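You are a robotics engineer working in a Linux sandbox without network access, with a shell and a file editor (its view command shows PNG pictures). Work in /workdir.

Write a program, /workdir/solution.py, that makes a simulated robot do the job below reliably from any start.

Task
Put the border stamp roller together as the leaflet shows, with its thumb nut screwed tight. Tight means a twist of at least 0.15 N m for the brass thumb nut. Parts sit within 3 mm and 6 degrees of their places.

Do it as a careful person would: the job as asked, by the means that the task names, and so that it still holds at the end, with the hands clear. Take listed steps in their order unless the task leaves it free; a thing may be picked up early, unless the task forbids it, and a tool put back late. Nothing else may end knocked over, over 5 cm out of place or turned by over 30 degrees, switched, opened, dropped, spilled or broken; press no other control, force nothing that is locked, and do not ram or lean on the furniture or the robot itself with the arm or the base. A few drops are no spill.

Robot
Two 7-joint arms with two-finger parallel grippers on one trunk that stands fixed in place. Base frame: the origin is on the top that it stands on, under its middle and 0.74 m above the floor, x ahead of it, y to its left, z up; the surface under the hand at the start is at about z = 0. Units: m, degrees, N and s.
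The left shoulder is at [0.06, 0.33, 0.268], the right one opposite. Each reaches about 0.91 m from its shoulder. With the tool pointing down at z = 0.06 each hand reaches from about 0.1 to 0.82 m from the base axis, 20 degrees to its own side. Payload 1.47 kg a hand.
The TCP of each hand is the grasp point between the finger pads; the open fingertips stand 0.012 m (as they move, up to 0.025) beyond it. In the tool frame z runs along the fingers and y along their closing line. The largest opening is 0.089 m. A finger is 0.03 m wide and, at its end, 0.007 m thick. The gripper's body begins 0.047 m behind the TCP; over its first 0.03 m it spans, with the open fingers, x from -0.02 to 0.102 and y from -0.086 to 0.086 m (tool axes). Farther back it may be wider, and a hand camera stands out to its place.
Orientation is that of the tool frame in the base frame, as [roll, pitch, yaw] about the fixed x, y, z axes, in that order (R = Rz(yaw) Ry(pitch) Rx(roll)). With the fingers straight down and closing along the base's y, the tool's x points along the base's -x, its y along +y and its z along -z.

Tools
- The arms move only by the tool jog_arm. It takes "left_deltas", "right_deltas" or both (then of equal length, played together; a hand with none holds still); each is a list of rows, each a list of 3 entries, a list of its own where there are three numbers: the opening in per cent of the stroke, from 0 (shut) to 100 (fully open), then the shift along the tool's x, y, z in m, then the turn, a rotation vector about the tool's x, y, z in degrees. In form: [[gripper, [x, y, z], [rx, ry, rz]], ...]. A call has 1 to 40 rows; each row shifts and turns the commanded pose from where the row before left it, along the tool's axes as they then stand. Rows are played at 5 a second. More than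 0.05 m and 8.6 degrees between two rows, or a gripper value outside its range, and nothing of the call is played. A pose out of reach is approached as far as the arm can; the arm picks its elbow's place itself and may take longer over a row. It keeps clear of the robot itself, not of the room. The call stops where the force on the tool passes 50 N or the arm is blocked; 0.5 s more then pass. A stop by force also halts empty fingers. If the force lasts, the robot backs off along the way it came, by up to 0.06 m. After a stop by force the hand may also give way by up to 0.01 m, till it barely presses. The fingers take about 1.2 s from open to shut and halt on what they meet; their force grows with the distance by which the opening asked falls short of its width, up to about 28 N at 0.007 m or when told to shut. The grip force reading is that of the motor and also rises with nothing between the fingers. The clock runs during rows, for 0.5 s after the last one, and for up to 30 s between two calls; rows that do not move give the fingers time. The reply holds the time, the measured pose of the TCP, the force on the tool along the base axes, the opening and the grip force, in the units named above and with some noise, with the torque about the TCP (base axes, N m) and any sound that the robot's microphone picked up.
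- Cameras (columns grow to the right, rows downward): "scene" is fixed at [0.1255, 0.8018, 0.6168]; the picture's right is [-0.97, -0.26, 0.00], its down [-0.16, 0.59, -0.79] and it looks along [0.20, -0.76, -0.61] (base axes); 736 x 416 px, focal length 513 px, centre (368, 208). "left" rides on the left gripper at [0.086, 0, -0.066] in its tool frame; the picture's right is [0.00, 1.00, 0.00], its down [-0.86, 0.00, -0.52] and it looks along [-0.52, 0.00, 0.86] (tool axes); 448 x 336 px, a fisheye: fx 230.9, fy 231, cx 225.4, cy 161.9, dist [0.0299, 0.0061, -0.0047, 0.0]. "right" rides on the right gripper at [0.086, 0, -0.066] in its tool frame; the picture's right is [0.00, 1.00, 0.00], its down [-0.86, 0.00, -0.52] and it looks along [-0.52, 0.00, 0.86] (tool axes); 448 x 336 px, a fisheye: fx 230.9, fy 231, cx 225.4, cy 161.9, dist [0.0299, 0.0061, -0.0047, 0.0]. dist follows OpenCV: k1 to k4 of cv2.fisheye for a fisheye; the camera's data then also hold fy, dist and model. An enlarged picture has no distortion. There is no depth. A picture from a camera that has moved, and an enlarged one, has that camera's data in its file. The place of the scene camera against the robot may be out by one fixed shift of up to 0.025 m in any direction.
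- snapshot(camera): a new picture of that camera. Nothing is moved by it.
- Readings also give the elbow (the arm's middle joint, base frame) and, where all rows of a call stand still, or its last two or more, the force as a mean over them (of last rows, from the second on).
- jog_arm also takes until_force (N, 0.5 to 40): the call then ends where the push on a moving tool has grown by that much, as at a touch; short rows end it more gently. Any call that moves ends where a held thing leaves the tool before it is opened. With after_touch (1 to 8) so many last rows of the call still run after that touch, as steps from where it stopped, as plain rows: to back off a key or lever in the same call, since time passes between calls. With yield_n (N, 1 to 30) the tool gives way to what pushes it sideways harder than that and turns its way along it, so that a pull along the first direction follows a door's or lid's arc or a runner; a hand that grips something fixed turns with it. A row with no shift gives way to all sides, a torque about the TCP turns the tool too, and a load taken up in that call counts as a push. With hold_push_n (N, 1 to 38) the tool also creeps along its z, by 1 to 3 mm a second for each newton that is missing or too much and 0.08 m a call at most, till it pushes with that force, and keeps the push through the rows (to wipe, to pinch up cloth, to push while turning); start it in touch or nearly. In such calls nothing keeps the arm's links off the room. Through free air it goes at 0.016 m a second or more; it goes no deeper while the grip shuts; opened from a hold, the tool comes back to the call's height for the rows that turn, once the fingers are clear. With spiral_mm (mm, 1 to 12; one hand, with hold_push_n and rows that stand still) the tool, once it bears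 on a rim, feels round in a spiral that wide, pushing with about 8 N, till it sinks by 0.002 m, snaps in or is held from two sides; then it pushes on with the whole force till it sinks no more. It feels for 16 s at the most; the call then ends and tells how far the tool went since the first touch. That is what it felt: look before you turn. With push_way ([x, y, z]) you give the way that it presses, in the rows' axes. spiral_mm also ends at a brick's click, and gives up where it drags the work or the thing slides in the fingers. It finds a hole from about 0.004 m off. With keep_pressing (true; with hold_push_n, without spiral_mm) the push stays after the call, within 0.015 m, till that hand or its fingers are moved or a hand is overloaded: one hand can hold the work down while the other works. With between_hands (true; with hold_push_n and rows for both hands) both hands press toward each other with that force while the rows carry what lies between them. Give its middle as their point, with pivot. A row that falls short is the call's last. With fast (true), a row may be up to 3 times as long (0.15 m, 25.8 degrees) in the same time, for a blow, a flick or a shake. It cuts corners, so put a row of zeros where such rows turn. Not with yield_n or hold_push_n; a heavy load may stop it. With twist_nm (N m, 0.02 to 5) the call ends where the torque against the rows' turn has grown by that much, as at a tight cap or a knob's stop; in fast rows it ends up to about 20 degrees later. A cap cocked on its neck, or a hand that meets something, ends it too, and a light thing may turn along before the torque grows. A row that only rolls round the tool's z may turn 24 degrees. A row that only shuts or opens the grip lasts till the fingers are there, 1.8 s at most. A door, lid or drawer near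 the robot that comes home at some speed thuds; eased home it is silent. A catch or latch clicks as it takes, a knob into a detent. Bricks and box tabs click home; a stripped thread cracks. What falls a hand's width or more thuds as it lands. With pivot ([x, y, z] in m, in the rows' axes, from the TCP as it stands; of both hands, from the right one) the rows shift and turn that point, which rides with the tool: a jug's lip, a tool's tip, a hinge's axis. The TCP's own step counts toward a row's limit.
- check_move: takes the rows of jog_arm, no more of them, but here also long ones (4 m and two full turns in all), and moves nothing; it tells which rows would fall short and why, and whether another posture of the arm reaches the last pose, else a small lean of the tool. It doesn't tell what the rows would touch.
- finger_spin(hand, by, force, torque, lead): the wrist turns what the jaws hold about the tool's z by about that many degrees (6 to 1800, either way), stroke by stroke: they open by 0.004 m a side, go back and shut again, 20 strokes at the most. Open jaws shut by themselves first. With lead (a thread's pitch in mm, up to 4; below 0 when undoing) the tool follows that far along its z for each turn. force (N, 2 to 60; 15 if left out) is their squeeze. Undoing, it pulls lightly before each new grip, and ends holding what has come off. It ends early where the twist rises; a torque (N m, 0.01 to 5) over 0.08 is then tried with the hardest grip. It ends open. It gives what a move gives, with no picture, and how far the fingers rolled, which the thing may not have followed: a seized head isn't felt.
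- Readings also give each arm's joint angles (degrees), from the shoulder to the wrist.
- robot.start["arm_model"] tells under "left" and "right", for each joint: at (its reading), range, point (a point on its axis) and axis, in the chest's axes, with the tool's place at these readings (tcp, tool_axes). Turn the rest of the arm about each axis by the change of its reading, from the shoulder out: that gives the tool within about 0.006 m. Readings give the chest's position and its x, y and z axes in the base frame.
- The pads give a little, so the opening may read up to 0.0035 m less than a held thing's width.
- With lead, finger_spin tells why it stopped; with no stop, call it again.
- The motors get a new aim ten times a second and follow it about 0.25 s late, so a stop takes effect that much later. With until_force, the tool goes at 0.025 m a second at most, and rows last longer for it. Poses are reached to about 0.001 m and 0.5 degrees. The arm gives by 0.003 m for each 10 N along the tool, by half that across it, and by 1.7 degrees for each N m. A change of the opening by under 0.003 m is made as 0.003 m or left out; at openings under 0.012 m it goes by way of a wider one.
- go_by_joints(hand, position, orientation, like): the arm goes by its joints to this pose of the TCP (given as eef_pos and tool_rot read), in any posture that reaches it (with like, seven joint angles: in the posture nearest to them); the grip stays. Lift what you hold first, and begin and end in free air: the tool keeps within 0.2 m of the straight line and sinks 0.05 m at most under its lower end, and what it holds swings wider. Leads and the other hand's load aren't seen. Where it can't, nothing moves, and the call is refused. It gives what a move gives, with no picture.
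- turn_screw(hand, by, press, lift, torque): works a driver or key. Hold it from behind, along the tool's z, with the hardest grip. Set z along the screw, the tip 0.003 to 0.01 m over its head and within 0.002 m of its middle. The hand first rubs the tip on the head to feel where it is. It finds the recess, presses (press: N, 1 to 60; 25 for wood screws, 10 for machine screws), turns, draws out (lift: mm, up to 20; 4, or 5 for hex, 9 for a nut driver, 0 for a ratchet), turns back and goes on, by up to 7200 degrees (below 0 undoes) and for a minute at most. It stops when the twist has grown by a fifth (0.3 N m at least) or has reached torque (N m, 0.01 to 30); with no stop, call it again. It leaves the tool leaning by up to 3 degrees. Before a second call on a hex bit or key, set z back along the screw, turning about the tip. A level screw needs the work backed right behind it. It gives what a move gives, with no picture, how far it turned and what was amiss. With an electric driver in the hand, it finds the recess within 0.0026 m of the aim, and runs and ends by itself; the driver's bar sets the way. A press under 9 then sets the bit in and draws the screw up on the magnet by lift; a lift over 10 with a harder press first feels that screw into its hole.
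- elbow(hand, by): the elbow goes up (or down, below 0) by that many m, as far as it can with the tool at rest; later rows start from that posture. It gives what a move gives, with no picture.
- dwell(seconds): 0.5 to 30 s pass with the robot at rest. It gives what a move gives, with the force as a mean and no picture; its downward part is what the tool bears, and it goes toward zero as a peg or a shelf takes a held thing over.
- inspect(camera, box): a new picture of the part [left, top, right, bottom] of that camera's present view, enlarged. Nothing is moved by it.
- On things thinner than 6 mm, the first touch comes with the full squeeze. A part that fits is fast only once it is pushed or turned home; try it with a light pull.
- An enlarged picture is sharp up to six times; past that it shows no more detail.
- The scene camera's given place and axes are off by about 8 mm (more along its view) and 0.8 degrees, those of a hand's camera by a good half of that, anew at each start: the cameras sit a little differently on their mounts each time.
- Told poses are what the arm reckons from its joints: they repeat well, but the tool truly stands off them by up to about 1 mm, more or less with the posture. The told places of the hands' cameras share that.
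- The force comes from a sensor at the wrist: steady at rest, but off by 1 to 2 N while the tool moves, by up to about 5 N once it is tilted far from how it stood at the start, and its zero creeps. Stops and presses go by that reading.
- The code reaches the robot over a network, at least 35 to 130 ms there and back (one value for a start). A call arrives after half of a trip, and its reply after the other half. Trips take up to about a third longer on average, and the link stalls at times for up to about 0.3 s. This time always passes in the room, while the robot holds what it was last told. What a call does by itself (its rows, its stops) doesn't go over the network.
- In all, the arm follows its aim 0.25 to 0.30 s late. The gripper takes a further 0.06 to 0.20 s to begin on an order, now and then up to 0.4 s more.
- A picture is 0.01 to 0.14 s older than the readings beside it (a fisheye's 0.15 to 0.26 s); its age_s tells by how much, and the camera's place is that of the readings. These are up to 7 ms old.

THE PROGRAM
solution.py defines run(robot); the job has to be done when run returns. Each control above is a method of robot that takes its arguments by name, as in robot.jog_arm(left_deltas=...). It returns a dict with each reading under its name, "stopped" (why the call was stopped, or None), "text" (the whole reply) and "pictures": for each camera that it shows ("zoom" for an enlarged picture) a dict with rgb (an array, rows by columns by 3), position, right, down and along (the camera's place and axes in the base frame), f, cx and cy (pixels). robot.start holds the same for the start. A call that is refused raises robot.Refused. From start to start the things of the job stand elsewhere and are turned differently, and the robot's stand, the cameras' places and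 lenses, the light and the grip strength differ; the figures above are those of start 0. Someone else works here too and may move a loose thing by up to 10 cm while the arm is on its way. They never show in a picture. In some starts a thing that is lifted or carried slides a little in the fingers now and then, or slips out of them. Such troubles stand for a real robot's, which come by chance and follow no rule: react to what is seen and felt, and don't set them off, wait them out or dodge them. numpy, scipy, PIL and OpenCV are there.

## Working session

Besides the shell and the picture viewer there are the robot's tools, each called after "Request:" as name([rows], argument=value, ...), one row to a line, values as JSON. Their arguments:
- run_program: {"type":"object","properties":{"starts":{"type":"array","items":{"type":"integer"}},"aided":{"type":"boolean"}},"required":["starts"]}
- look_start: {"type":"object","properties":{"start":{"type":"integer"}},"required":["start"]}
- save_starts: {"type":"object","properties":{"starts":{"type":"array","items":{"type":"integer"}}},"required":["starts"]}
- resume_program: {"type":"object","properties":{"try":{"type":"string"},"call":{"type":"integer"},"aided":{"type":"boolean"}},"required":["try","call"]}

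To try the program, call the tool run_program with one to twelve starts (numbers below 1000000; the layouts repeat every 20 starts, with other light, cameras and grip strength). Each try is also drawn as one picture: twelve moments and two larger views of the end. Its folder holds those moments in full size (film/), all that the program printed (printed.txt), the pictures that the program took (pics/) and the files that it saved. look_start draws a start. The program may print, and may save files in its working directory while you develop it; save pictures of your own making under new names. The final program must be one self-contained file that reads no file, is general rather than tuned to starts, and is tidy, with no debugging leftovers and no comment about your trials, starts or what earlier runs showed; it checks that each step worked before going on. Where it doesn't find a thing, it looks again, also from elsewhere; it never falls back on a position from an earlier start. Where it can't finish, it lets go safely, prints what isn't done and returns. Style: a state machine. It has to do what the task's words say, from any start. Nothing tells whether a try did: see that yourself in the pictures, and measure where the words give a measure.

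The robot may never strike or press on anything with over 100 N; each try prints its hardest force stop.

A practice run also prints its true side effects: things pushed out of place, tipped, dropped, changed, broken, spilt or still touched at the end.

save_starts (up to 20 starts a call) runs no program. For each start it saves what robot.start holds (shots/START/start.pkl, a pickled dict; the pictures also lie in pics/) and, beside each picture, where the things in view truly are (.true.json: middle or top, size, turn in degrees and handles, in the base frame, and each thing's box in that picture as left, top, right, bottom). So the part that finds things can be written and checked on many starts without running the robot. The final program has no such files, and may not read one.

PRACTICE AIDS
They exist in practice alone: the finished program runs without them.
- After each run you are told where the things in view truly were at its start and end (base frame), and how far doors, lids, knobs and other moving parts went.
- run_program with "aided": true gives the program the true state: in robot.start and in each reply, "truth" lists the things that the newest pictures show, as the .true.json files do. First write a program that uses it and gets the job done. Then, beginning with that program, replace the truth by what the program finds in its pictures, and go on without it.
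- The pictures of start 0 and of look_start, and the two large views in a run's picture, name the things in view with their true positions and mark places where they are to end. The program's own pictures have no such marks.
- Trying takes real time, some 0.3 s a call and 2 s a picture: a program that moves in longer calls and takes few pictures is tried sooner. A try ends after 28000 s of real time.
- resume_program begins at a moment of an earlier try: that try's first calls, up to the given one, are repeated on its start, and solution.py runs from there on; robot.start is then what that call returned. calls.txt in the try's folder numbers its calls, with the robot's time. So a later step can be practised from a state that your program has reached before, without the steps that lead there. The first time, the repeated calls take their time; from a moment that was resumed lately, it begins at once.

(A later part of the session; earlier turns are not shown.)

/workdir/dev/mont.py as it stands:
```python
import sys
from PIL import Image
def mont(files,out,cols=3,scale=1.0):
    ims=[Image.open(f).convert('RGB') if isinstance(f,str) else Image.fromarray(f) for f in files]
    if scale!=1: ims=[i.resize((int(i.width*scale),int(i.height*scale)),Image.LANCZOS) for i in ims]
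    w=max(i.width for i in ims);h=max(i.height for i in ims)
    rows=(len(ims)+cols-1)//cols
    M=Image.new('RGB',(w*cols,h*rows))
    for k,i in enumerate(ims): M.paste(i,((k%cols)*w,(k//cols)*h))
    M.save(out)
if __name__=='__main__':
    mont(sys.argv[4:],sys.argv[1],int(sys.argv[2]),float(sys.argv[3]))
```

View /workdir/dev/a.png

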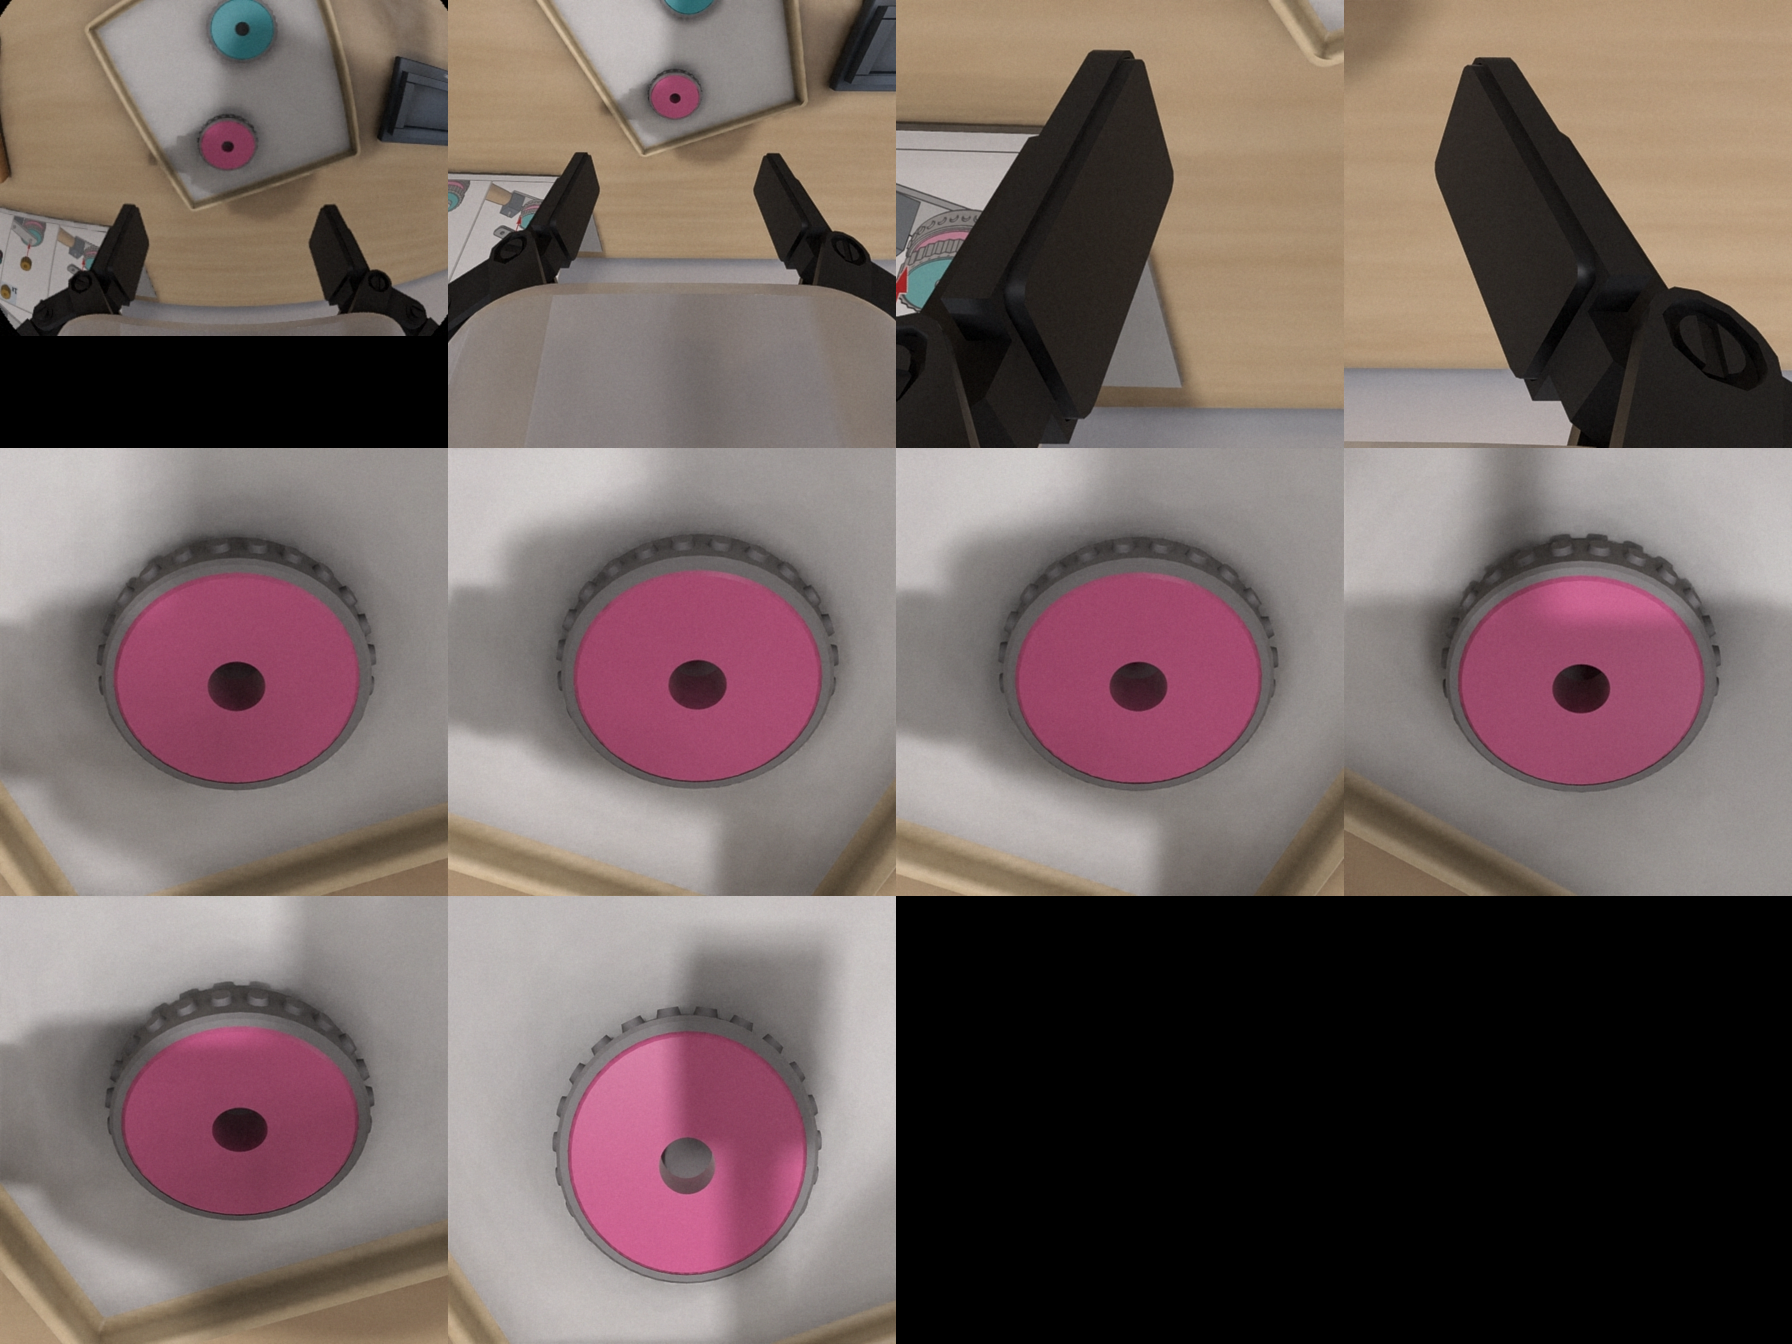

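View /workdir/dev/b.png

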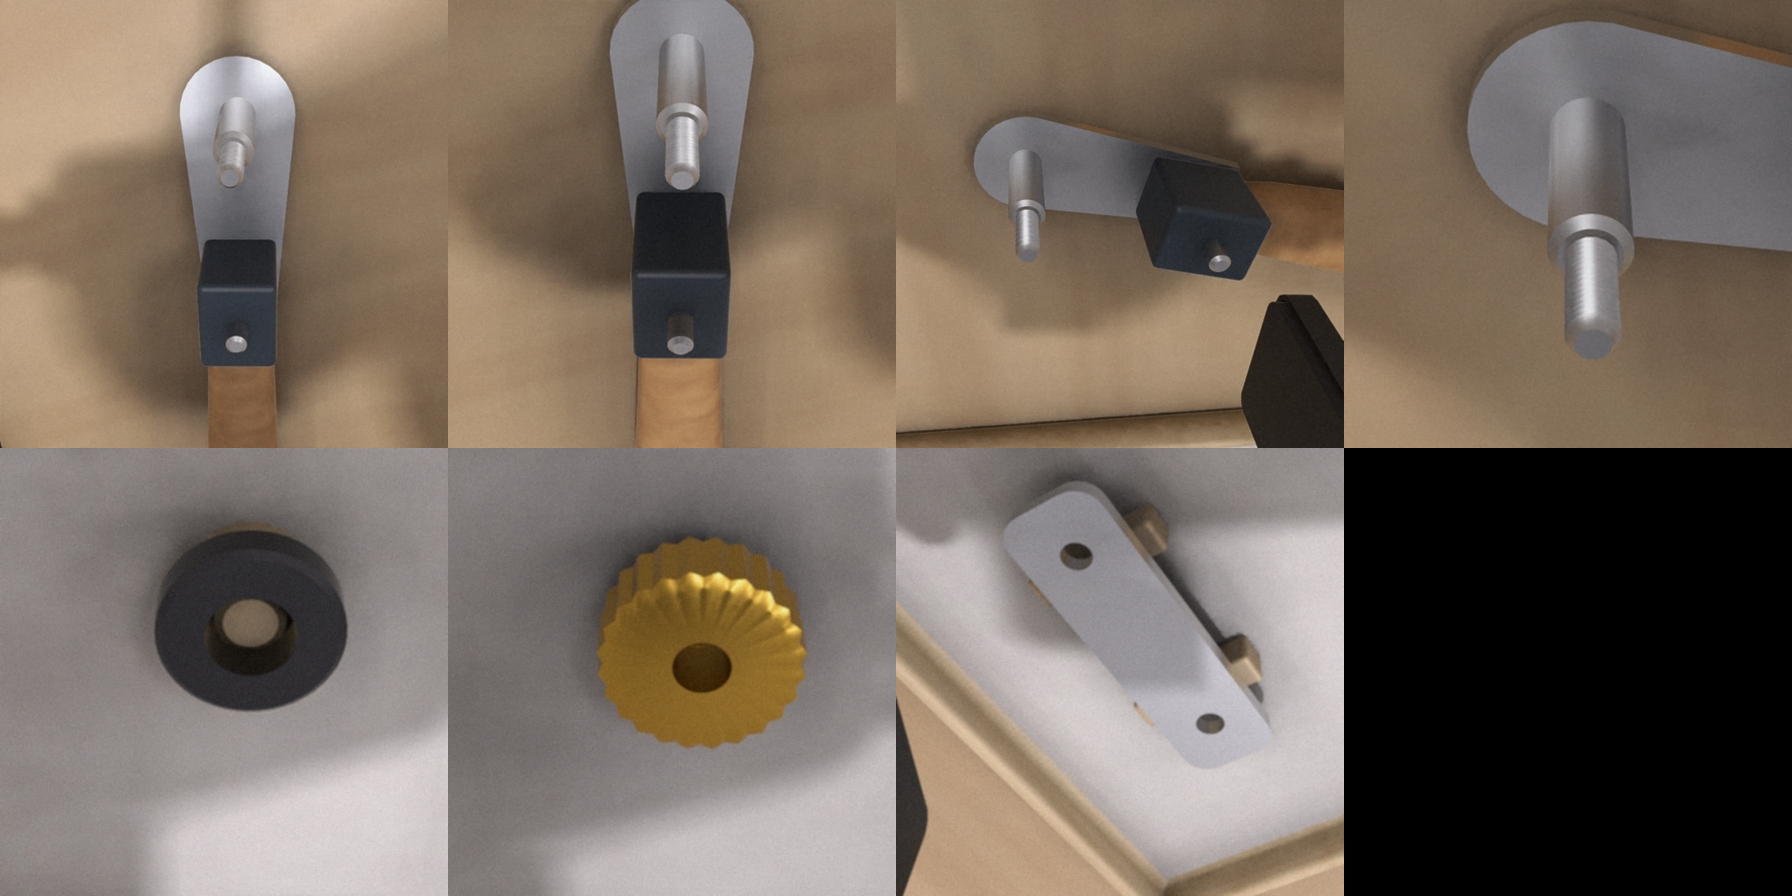

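View /workdir/runs/003_start0/film.png

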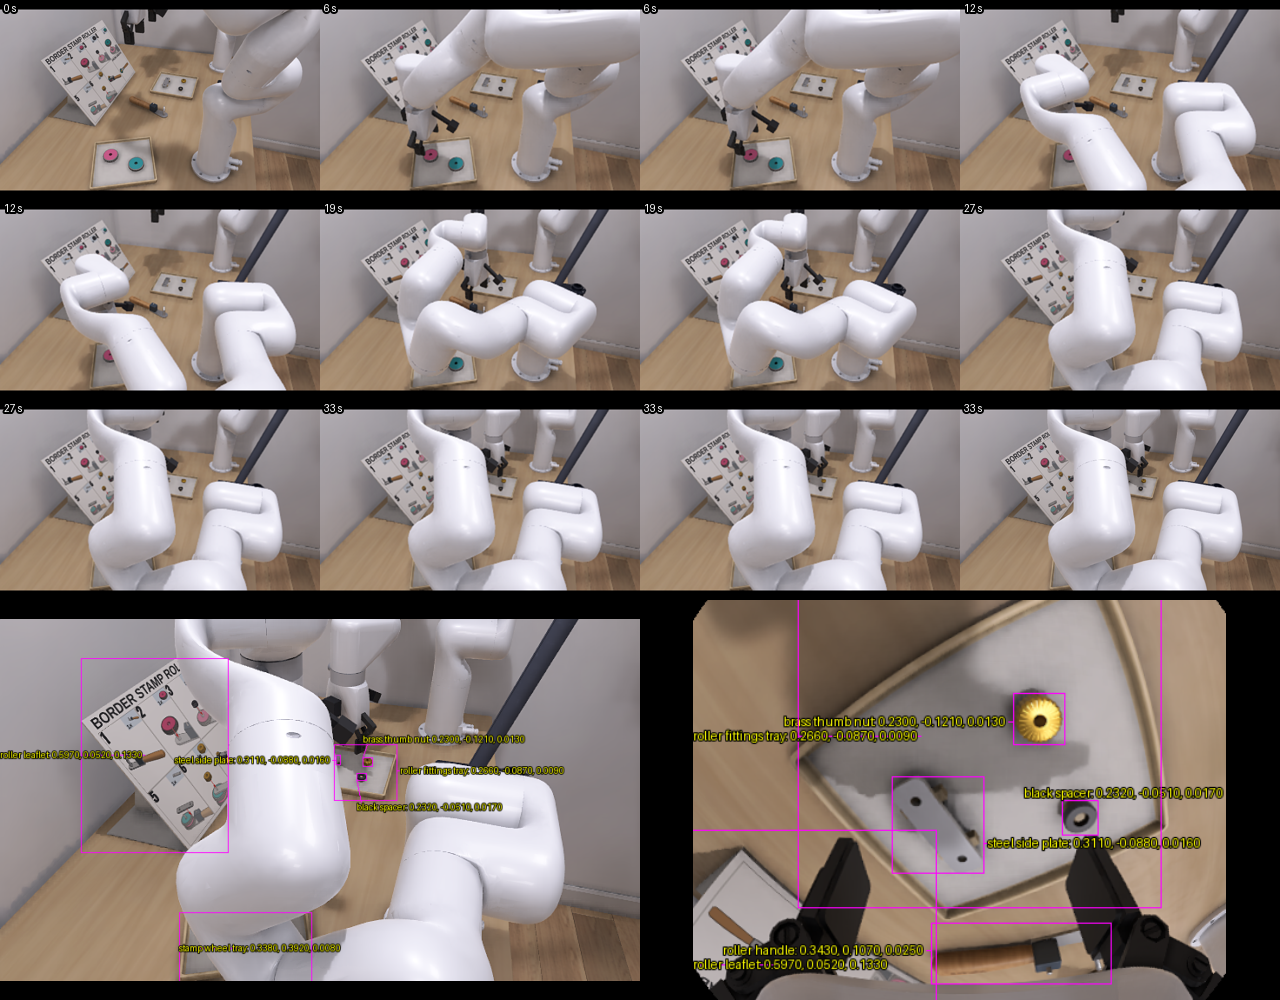

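```bash
cd /workdir; cat > dev/top.py <<'EOF'
import pickle,sys,cv2,numpy as np
sys.path.insert(0,'dev')
from mont import mont
def proj(pic,P):
    v=(P-np.array(pic['position']))@np.array([pic['right'],pic['down'],pic['along']]).T
    if pic.get('model')=='fisheye':
        r=np.hypot(v[...,0],v[...,1]); th=np.arctan2(r,v[...,2]); k=pic['dist']
        td=th*(1+k[0]*th**2+k[1]*th**4+k[2]*th**6)
        u=np.stack([pic['cx']+pic['f']*td*v[...,0]/r,pic['cy']+pic['fy']*td*v[...,1]/r],-1); u[th>1.3]=-9
        return u
    u=np.stack([pic['cx']+pic['f']*v[...,0]/v[...,2],pic['cy']+pic['f']*v[...,1]/v[...,2]],-1); u[v[...,2]<0.01]=-9
    return u
if __name__=='__main__':
  out=[]
  for i in [0,2,4,6,10,11,15,17,18,19,5,13]:
    s=pickle.load(open(f'shots/{i}/start.pkl','rb'))
    xs=np.arange(0.8,-0.3,-0.003); ys=np.arange(0.6,-0.8,-0.003)
    X,Y=np.meshgrid(xs,ys,indexing='ij'); P=np.stack([X,Y,0*X],-1)
    u=proj(s['pictures']['scene'],P).astype(np.float32)
    im=cv2.remap(s['pictures']['scene']['rgb'],u[...,0],u[...,1],1)
    for y in (0,-.4,-.5,-.6): cv2.line(im,(int((0.6-y)/.003),0),(int((0.6-y)/.003),999),(255,0,0),1)
    for x in (0,.5): cv2.line(im,(0,int((0.8-x)/.003)),(999,int((0.8-x)/.003)),(255,0,0),1)
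    cv2.putText(im,str(i),(5,20),0,.7,(255,255,0),2)
    out.append(im)
  mont(out,'dev/a.png',3)
EOF
python3 dev/top.py
```

```text
(no output)
```

View /workdir/dev/a.png

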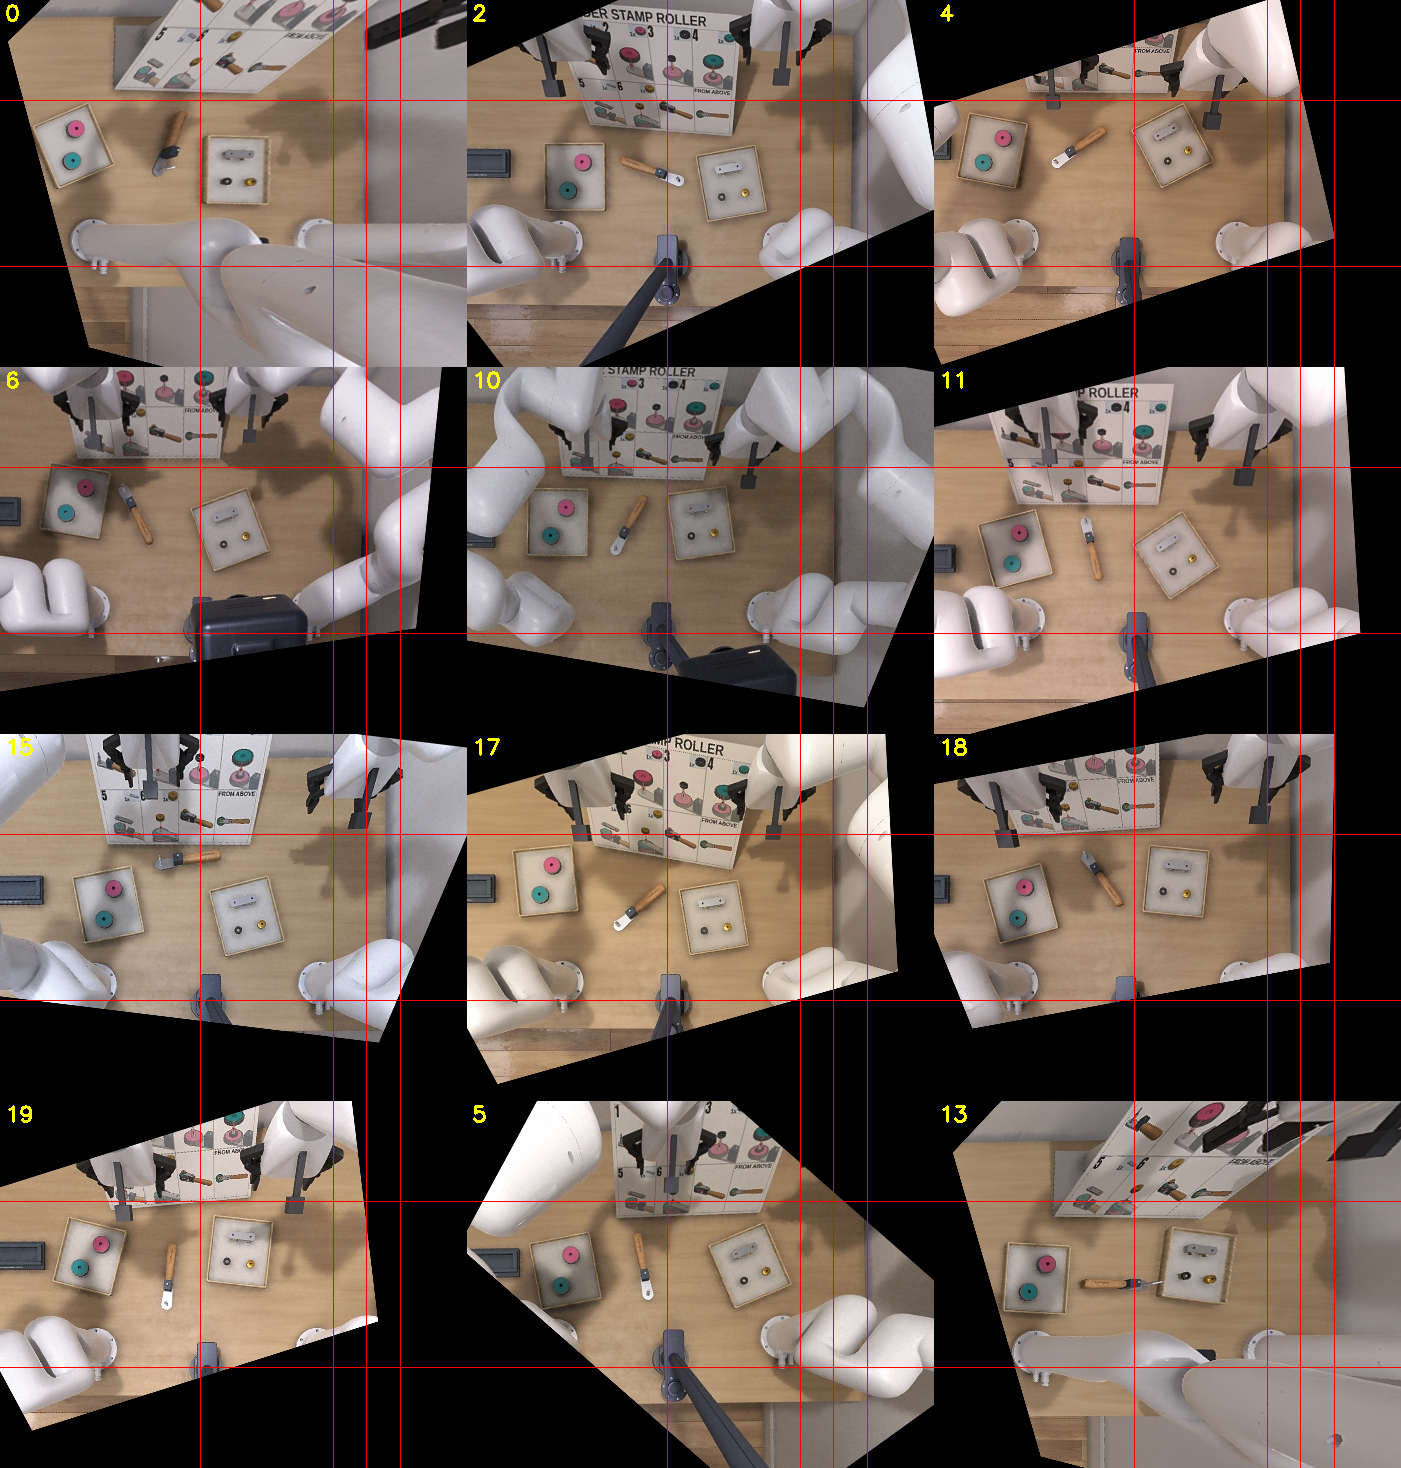

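```bash
cd /workdir; cat > dev/kin0.py <<'EOF'
import pickle,numpy as np
from scipy.spatial.transform import Rotation as Rot
np.set_printoptions(precision=4,suppress=True,linewidth=200)
def fk(m,q):
    R=np.eye(3);t=np.zeros(3);P=[];A=[]
    for p,a,d in zip(np.array(m['point']),np.array(m['axis']),np.radians(np.array(q)-m['at'])):
        a=a/np.linalg.norm(a)
        P.append(R@p+t);A.append(R@a)
        Q=Rot.from_rotvec(a*d).as_matrix()
        t=t+R@(p-Q@p);R=R@Q
    return np.array(P),np.array(A),R@m['tcp']+t,R@np.array(m['tool_axes']).T
if __name__=='__main__':
  for i in range(20):
    s=pickle.load(open(f'shots/{i}/start.pkl','rb'))
    print(i,s['right_joint angles'],s['right_elbow'],s['left_joint angles'],s['left_elbow'])
  for i in (0,5):
    s=pickle.load(open(f'shots/{i}/start.pkl','rb'))
    for side in ('left','right'):
        P,A,t,R=fk(s['arm_model'][side],[0]*7)
        print(side);print(np.hstack([P,A]));print(t);print(R)
EOF
python3 dev/kin0.py; python3 - <<'EOF'
import sys; sys.path.insert(0,'/workdir/dev')
from mont import mont
mont(['/workdir/shots/6/pics/000_scene.png','/workdir/shots/10/pics/000_scene.png'],'/workdir/dev/a.png',1,1.8)
EOF
```

```text
0 [39.5, -21.0, -5.1, 122.5, -2.0, 78.5, -144.9] [0.0198, -0.3689, 0.56] [62.0, -26.3, -23.6, 121.5, -10.3, 82.9, -138.2] [0.038, 0.4161, 0.5518]
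1 [36.6, -6.6, -7.3, 116.2, -1.0, 70.2, -150.4] [0.0789, -0.325, 0.5649] [53.0, -33.2, -18.6, 124.4, -10.1, 87.4, -142.3] [0.0018, 0.435, 0.541]
2 [44.0, -28.0, -22.1, 122.7, -10.2, 83.7, -154.6] [0.0061, -0.4099, 0.5499] [61.0, -23.3, -22.3, 118.0, -8.7, 83.8, -138.7] [0.0431, 0.4022, 0.5561]
3 [36.2, -9.8, 3.7, 112.1, 0.7, 77.6, -140.4] [0.0589, -0.3261, 0.5661] [81.9, -38.0, -51.2, 130.6, -29.5, 77.3, -135.4] [0.0789, 0.489, 0.519]
4 [46.6, -19.2, -10.1, 115.4, -3.3, 83.5, -142.6] [0.0339, -0.3711, 0.5619] [64.5, -17.2, -36.2, 123.3, -10.6, 71.0, -147.0] [0.0681, 0.385, 0.56]
5 [52.1, -38.1, -30.0, 129.4, -18.0, 85.0, -150.7] [-0.0081, -0.4611, 0.527] [40.3, -7.3, 1.1, 116.0, 0.1, 71.4, -138.7] [0.0709, 0.3191, 0.5649]
6 [26.6, -1.5, 5.6, 113.2, 0.2, 68.3, -147.9] [0.0981, -0.305, 0.562] [82.5, -42.3, -46.4, 122.7, -29.2, 89.4, -135.0] [0.0751, 0.5041, 0.509]
7 [-58.7, -36.2, 48.0, 132.9, 27.1, 74.8, 155.5] [0.0179, -0.1861, 0.5251] [42.2, -13.7, -4.0, 110.7, -1.0, 83.0, -141.5] [0.049, 0.345, 0.565]
8 [32.8, -18.5, -10.4, 123.9, -3.4, 74.4, -156.2] [0.028, -0.3618, 0.562] [60.5, -17.6, -34.1, 127.7, -10.5, 67.5, -148.2] [0.062, 0.3861, 0.56]
9 [39.7, -12.2, -1.0, 111.6, -0.2, 80.6, -141.2] [0.052, -0.3368, 0.566] [64.4, -39.0, -46.2, 130.3, -27.4, 80.3, -149.7] [0.0271, 0.4869, 0.5179]
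10 [62.5, -26.4, -24.6, 125.2, -10.9, 79.3, -137.8] [0.039, -0.4179, 0.5519] [38.3, -17.1, -15.2, 127.9, -4.7, 68.8, -154.4] [0.039, 0.3641, 0.5631]
11 [28.7, -25.0, 1.4, 121.2, 0.7, 83.7, -150.0] [-0.007, -0.3651, 0.5559] [79.9, -24.5, -48.2, 122.3, -18.6, 75.3, -140.6] [0.083, 0.425, 0.549]
12 [40.0, -20.5, -5.4, 120.4, -2.0, 80.2, -144.7] [0.0221, -0.3681, 0.5609] [71.1, -41.9, -38.9, 121.7, -24.8, 92.9, -141.2] [0.0371, 0.497, 0.5129]
13 [83.4, -17.9, -51.1, 119.9, -14.5, 72.1, -141.8] [0.094, -0.393, 0.5571] [38.6, -14.3, -14.0, 125.9, -3.7, 68.0, -153.5] [0.05, 0.354, 0.565]
14 [52.5, -12.9, -25.8, 125.5, -6.2, 66.3, -150.3] [0.0659, -0.3589, 0.5639] [73.4, -22.2, -44.6, 126.6, -16.5, 70.4, -143.4] [0.0729, 0.414, 0.5529]
15 [41.6, -27.4, -22.1, 133.3, -10.6, 72.6, -155.0] [0.005, -0.406, 0.5509] [50.2, -9.6, -21.2, 116.6, -3.5, 72.4, -149.6] [0.074, 0.3428, 0.5651]
16 [46.5, -31.4, -14.1, 126.5, -7.4, 84.3, -144.9] [-0.006, -0.418, 0.545] [39.9, -13.1, -1.6, 113.4, -0.4, 79.7, -141.7] [0.049, 0.341, 0.5651]
17 [26.7, -20.7, -7.2, 131.8, -2.7, 68.7, -159.1] [0.0139, -0.3599, 0.5609] [59.1, -22.9, -21.0, 120.6, -8.1, 81.0, -139.1] [0.0409, 0.3988, 0.5572]
18 [20.4, -24.7, -3.8, 121.4, -1.6, 83.2, -162.9] [-0.009, -0.3591, 0.556] [61.4, -27.7, -23.3, 120.4, -10.7, 85.4, -138.6] [0.033, 0.4221, 0.5499]
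19 [61.0, -24.8, -22.8, 121.5, -9.5, 81.7, -138.5] [0.0399, -0.409, 0.554] [61.3, -27.0, -23.9, 125.7, -10.7, 79.6, -138.3] [0.0351, 0.419, 0.5509]
left
[[ 0.06    0.33    0.      0.      0.     -1.    ]
 [ 0.06    0.33    0.      0.      1.      0.    ]
 [ 0.06    0.33    0.293  -0.     -0.     -1.    ]
 [ 0.1125  0.33    0.2931  0.0002  1.     -0.    ]
 [ 0.035   0.3301  0.6356 -0.0001 -0.0001 -1.    ]
 [ 0.035   0.3301  0.6356  0.      1.     -0.0001]
 [-0.0409  0.33    0.7326  0.     -0.0001 -1.    ]]
[-0.0409  0.3301  0.8824]
[[-1.     -0.0001 -0.    ]
 [ 0.0001 -1.      0.0001]
 [-0.      0.0001  1.    ]]
right
[[ 0.06   -0.33    0.      0.      0.      1.    ]
 [ 0.06   -0.33    0.      0.      1.      0.    ]
 [ 0.06   -0.33    0.293   0.      0.      1.    ]
 [ 0.1125 -0.33    0.293  -0.0001  1.     -0.    ]
 [ 0.035  -0.33    0.6356  0.0001 -0.      1.    ]
 [ 0.035  -0.33    0.6356 -0.0002  1.     -0.    ]
 [-0.041  -0.33    0.7326  0.0001 -0.      1.    ]]
[-0.0409 -0.33    0.8824]
[[-1.      0.0002  0.0001]
 [-0.0002 -1.     -0.    ]
 [ 0.0001 -0.      1.    ]]
left
[[ 0.06    0.33    0.      0.      0.     -1.    ]
 [ 0.06    0.33    0.     -0.0001  1.      0.    ]
 [ 0.06    0.33    0.293   0.     -0.     -1.    ]
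 [ 0.1125  0.33    0.293  -0.0001  1.     -0.    ]
 [ 0.035   0.33    0.6355 -0.0001 -0.     -1.    ]
 [ 0.035   0.33    0.6355 -0.0002  1.     -0.    ]
 [-0.041   0.3299  0.7325 -0.0002  0.     -1.    ]]
[-0.0409  0.3299  0.8823]
[[-1.      0.0001  0.0002]
 [-0.0001 -1.     -0.    ]
 [ 0.0002 -0.      1.    ]]
right
[[ 0.06   -0.33    0.      0.      0.      1.    ]
 [ 0.06   -0.33    0.     -0.      1.      0.    ]
 [ 0.06   -0.33    0.293   0.      0.      1.    ]
 [ 0.1125 -0.33    0.2931 -0.0001  1.      0.    ]
 [ 0.035  -0.33    0.6357 -0.0001 -0.      1.    ]
 [ 0.035  -0.33    0.6357 -0.0001  1.      0.    ]
 [-0.0409 -0.33    0.7326 -0.0001 -0.      1.    ]]
[-0.041  -0.3299  0.8824]
[[-1.      0.0001 -0.0001]
 [-0.0001 -1.     -0.    ]
 [-0.0001 -0.      1.    ]]
```

View /workdir/dev/a.png

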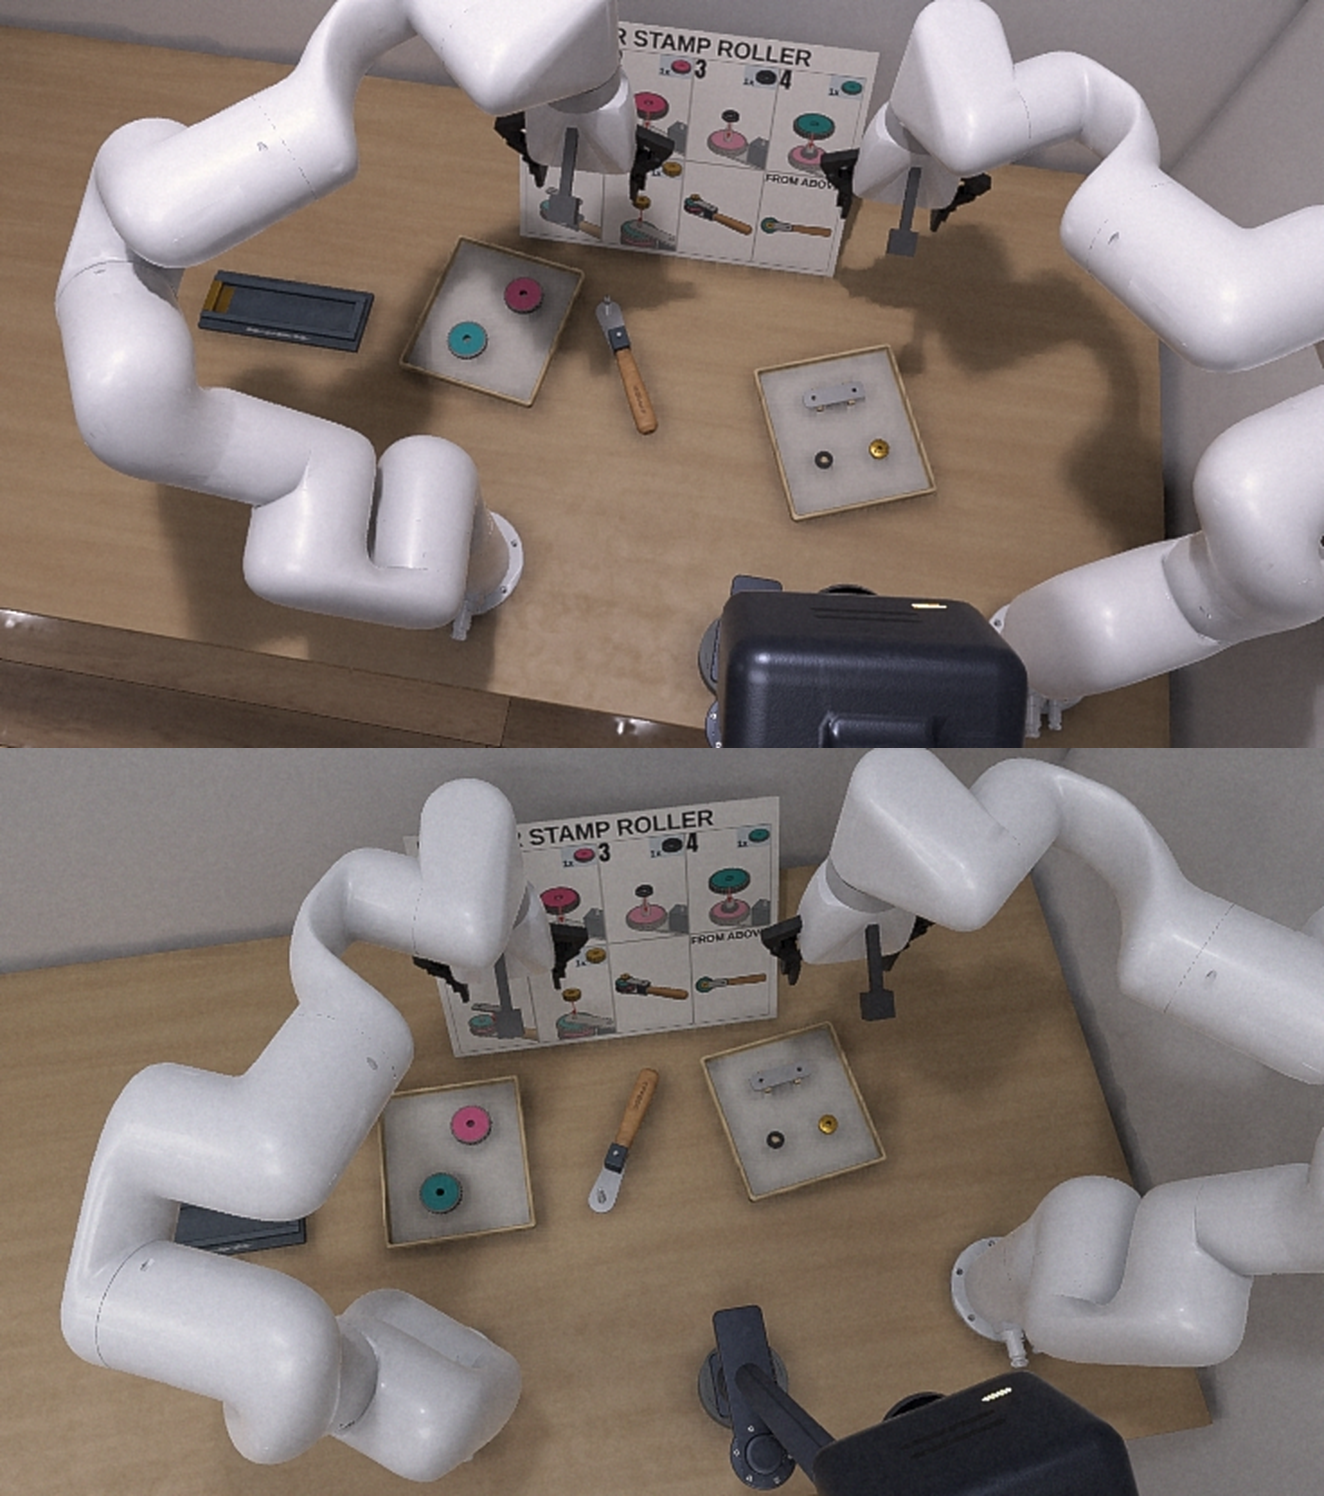

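```bash
cd /workdir; cat > dev/sph.py <<'EOF'
import pickle,sys,cv2,numpy as np
sys.path.insert(0,'dev')
from mont import mont
from top import proj
from scipy.spatial.transform import Rotation as Rot
PT=np.array([[0,0,0],[0,0,0],[0,0,.293],[.0525,0,.293],[-.025,0,.6355],[-.025,0,.6355],[-.101,0,.7325]])
# link, x, y(outward), z, r  in the zero pose
S=np.array([[0,0,0,-.22,.065],[0,0,0,-.13,.05],[1,0,0,-.06,.05],[2,0,-.07,0,.055],[2,0,0,0,.055],[2,0,-.07,.08,.05],[2,0,0,.11,.05],[2,0,0,.19,.048],
 [3,.02,.04,.24,.05],[3,.0525,.075,.293,.05],[4,.0525,0,.293,.052],[4,-.025,0,.34,.048],[4,-.025,0,.42,.045],[5,-.025,0,.49,.045],[5,-.025,.05,.56,.035],[5,-.025,.065,.6355,.04],
 [6,-.025,0,.6355,.045],[6,-.101,0,.63,.045],[6,-.101,0,.70,.045],[7,-.101,0,.77,.05],[7,-.187,0,.816,.022]])
def spheres(side,q):
    m=1 if side=='right' else -1
    R=np.eye(3);t=np.zeros(3);T=[(R,t)]
    for k,(p,d) in enumerate(zip(PT,np.radians(q))):
        Q=Rot.from_rotvec(np.array([0,0,1.] if k%2==0 else [0,1.,0])*d).as_matrix()
        t=t+R@(p-Q@p);R=R@Q;T.append((R,t))
    C=np.array([T[int(s[0])][0]@(s[1:4]*[1,-1,1])+T[int(s[0])][1] for s in S])
    return (C+[.06,-.33,.268])*[1,m,1]
if __name__=='__main__':
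  out=[]
  for i in [6,10,12,2]:
    s=pickle.load(open(f'shots/{i}/start.pkl','rb')); pic=s['pictures']['scene']
    im=cv2.resize(pic['rgb'],None,fx=1.3,fy=1.3)
    for side in('left','right'):
        C=spheres(side,s[side+'_joint angles']); u=proj(pic,C); d=(C-pic['position'])@pic['along']
        for k in range(len(C)):
            cv2.circle(im,tuple((u[k]*1.3).astype(int).tolist()),int(1.3*pic['f']*S[k,4]/d[k]),[(255,0,0),(0,160,0),(0,0,255)][int(S[k,0])%3],1)
    out.append(im)
  mont(out,'dev/a.png',2)
EOF
python3 dev/sph.py
```

```text
(no output)
```

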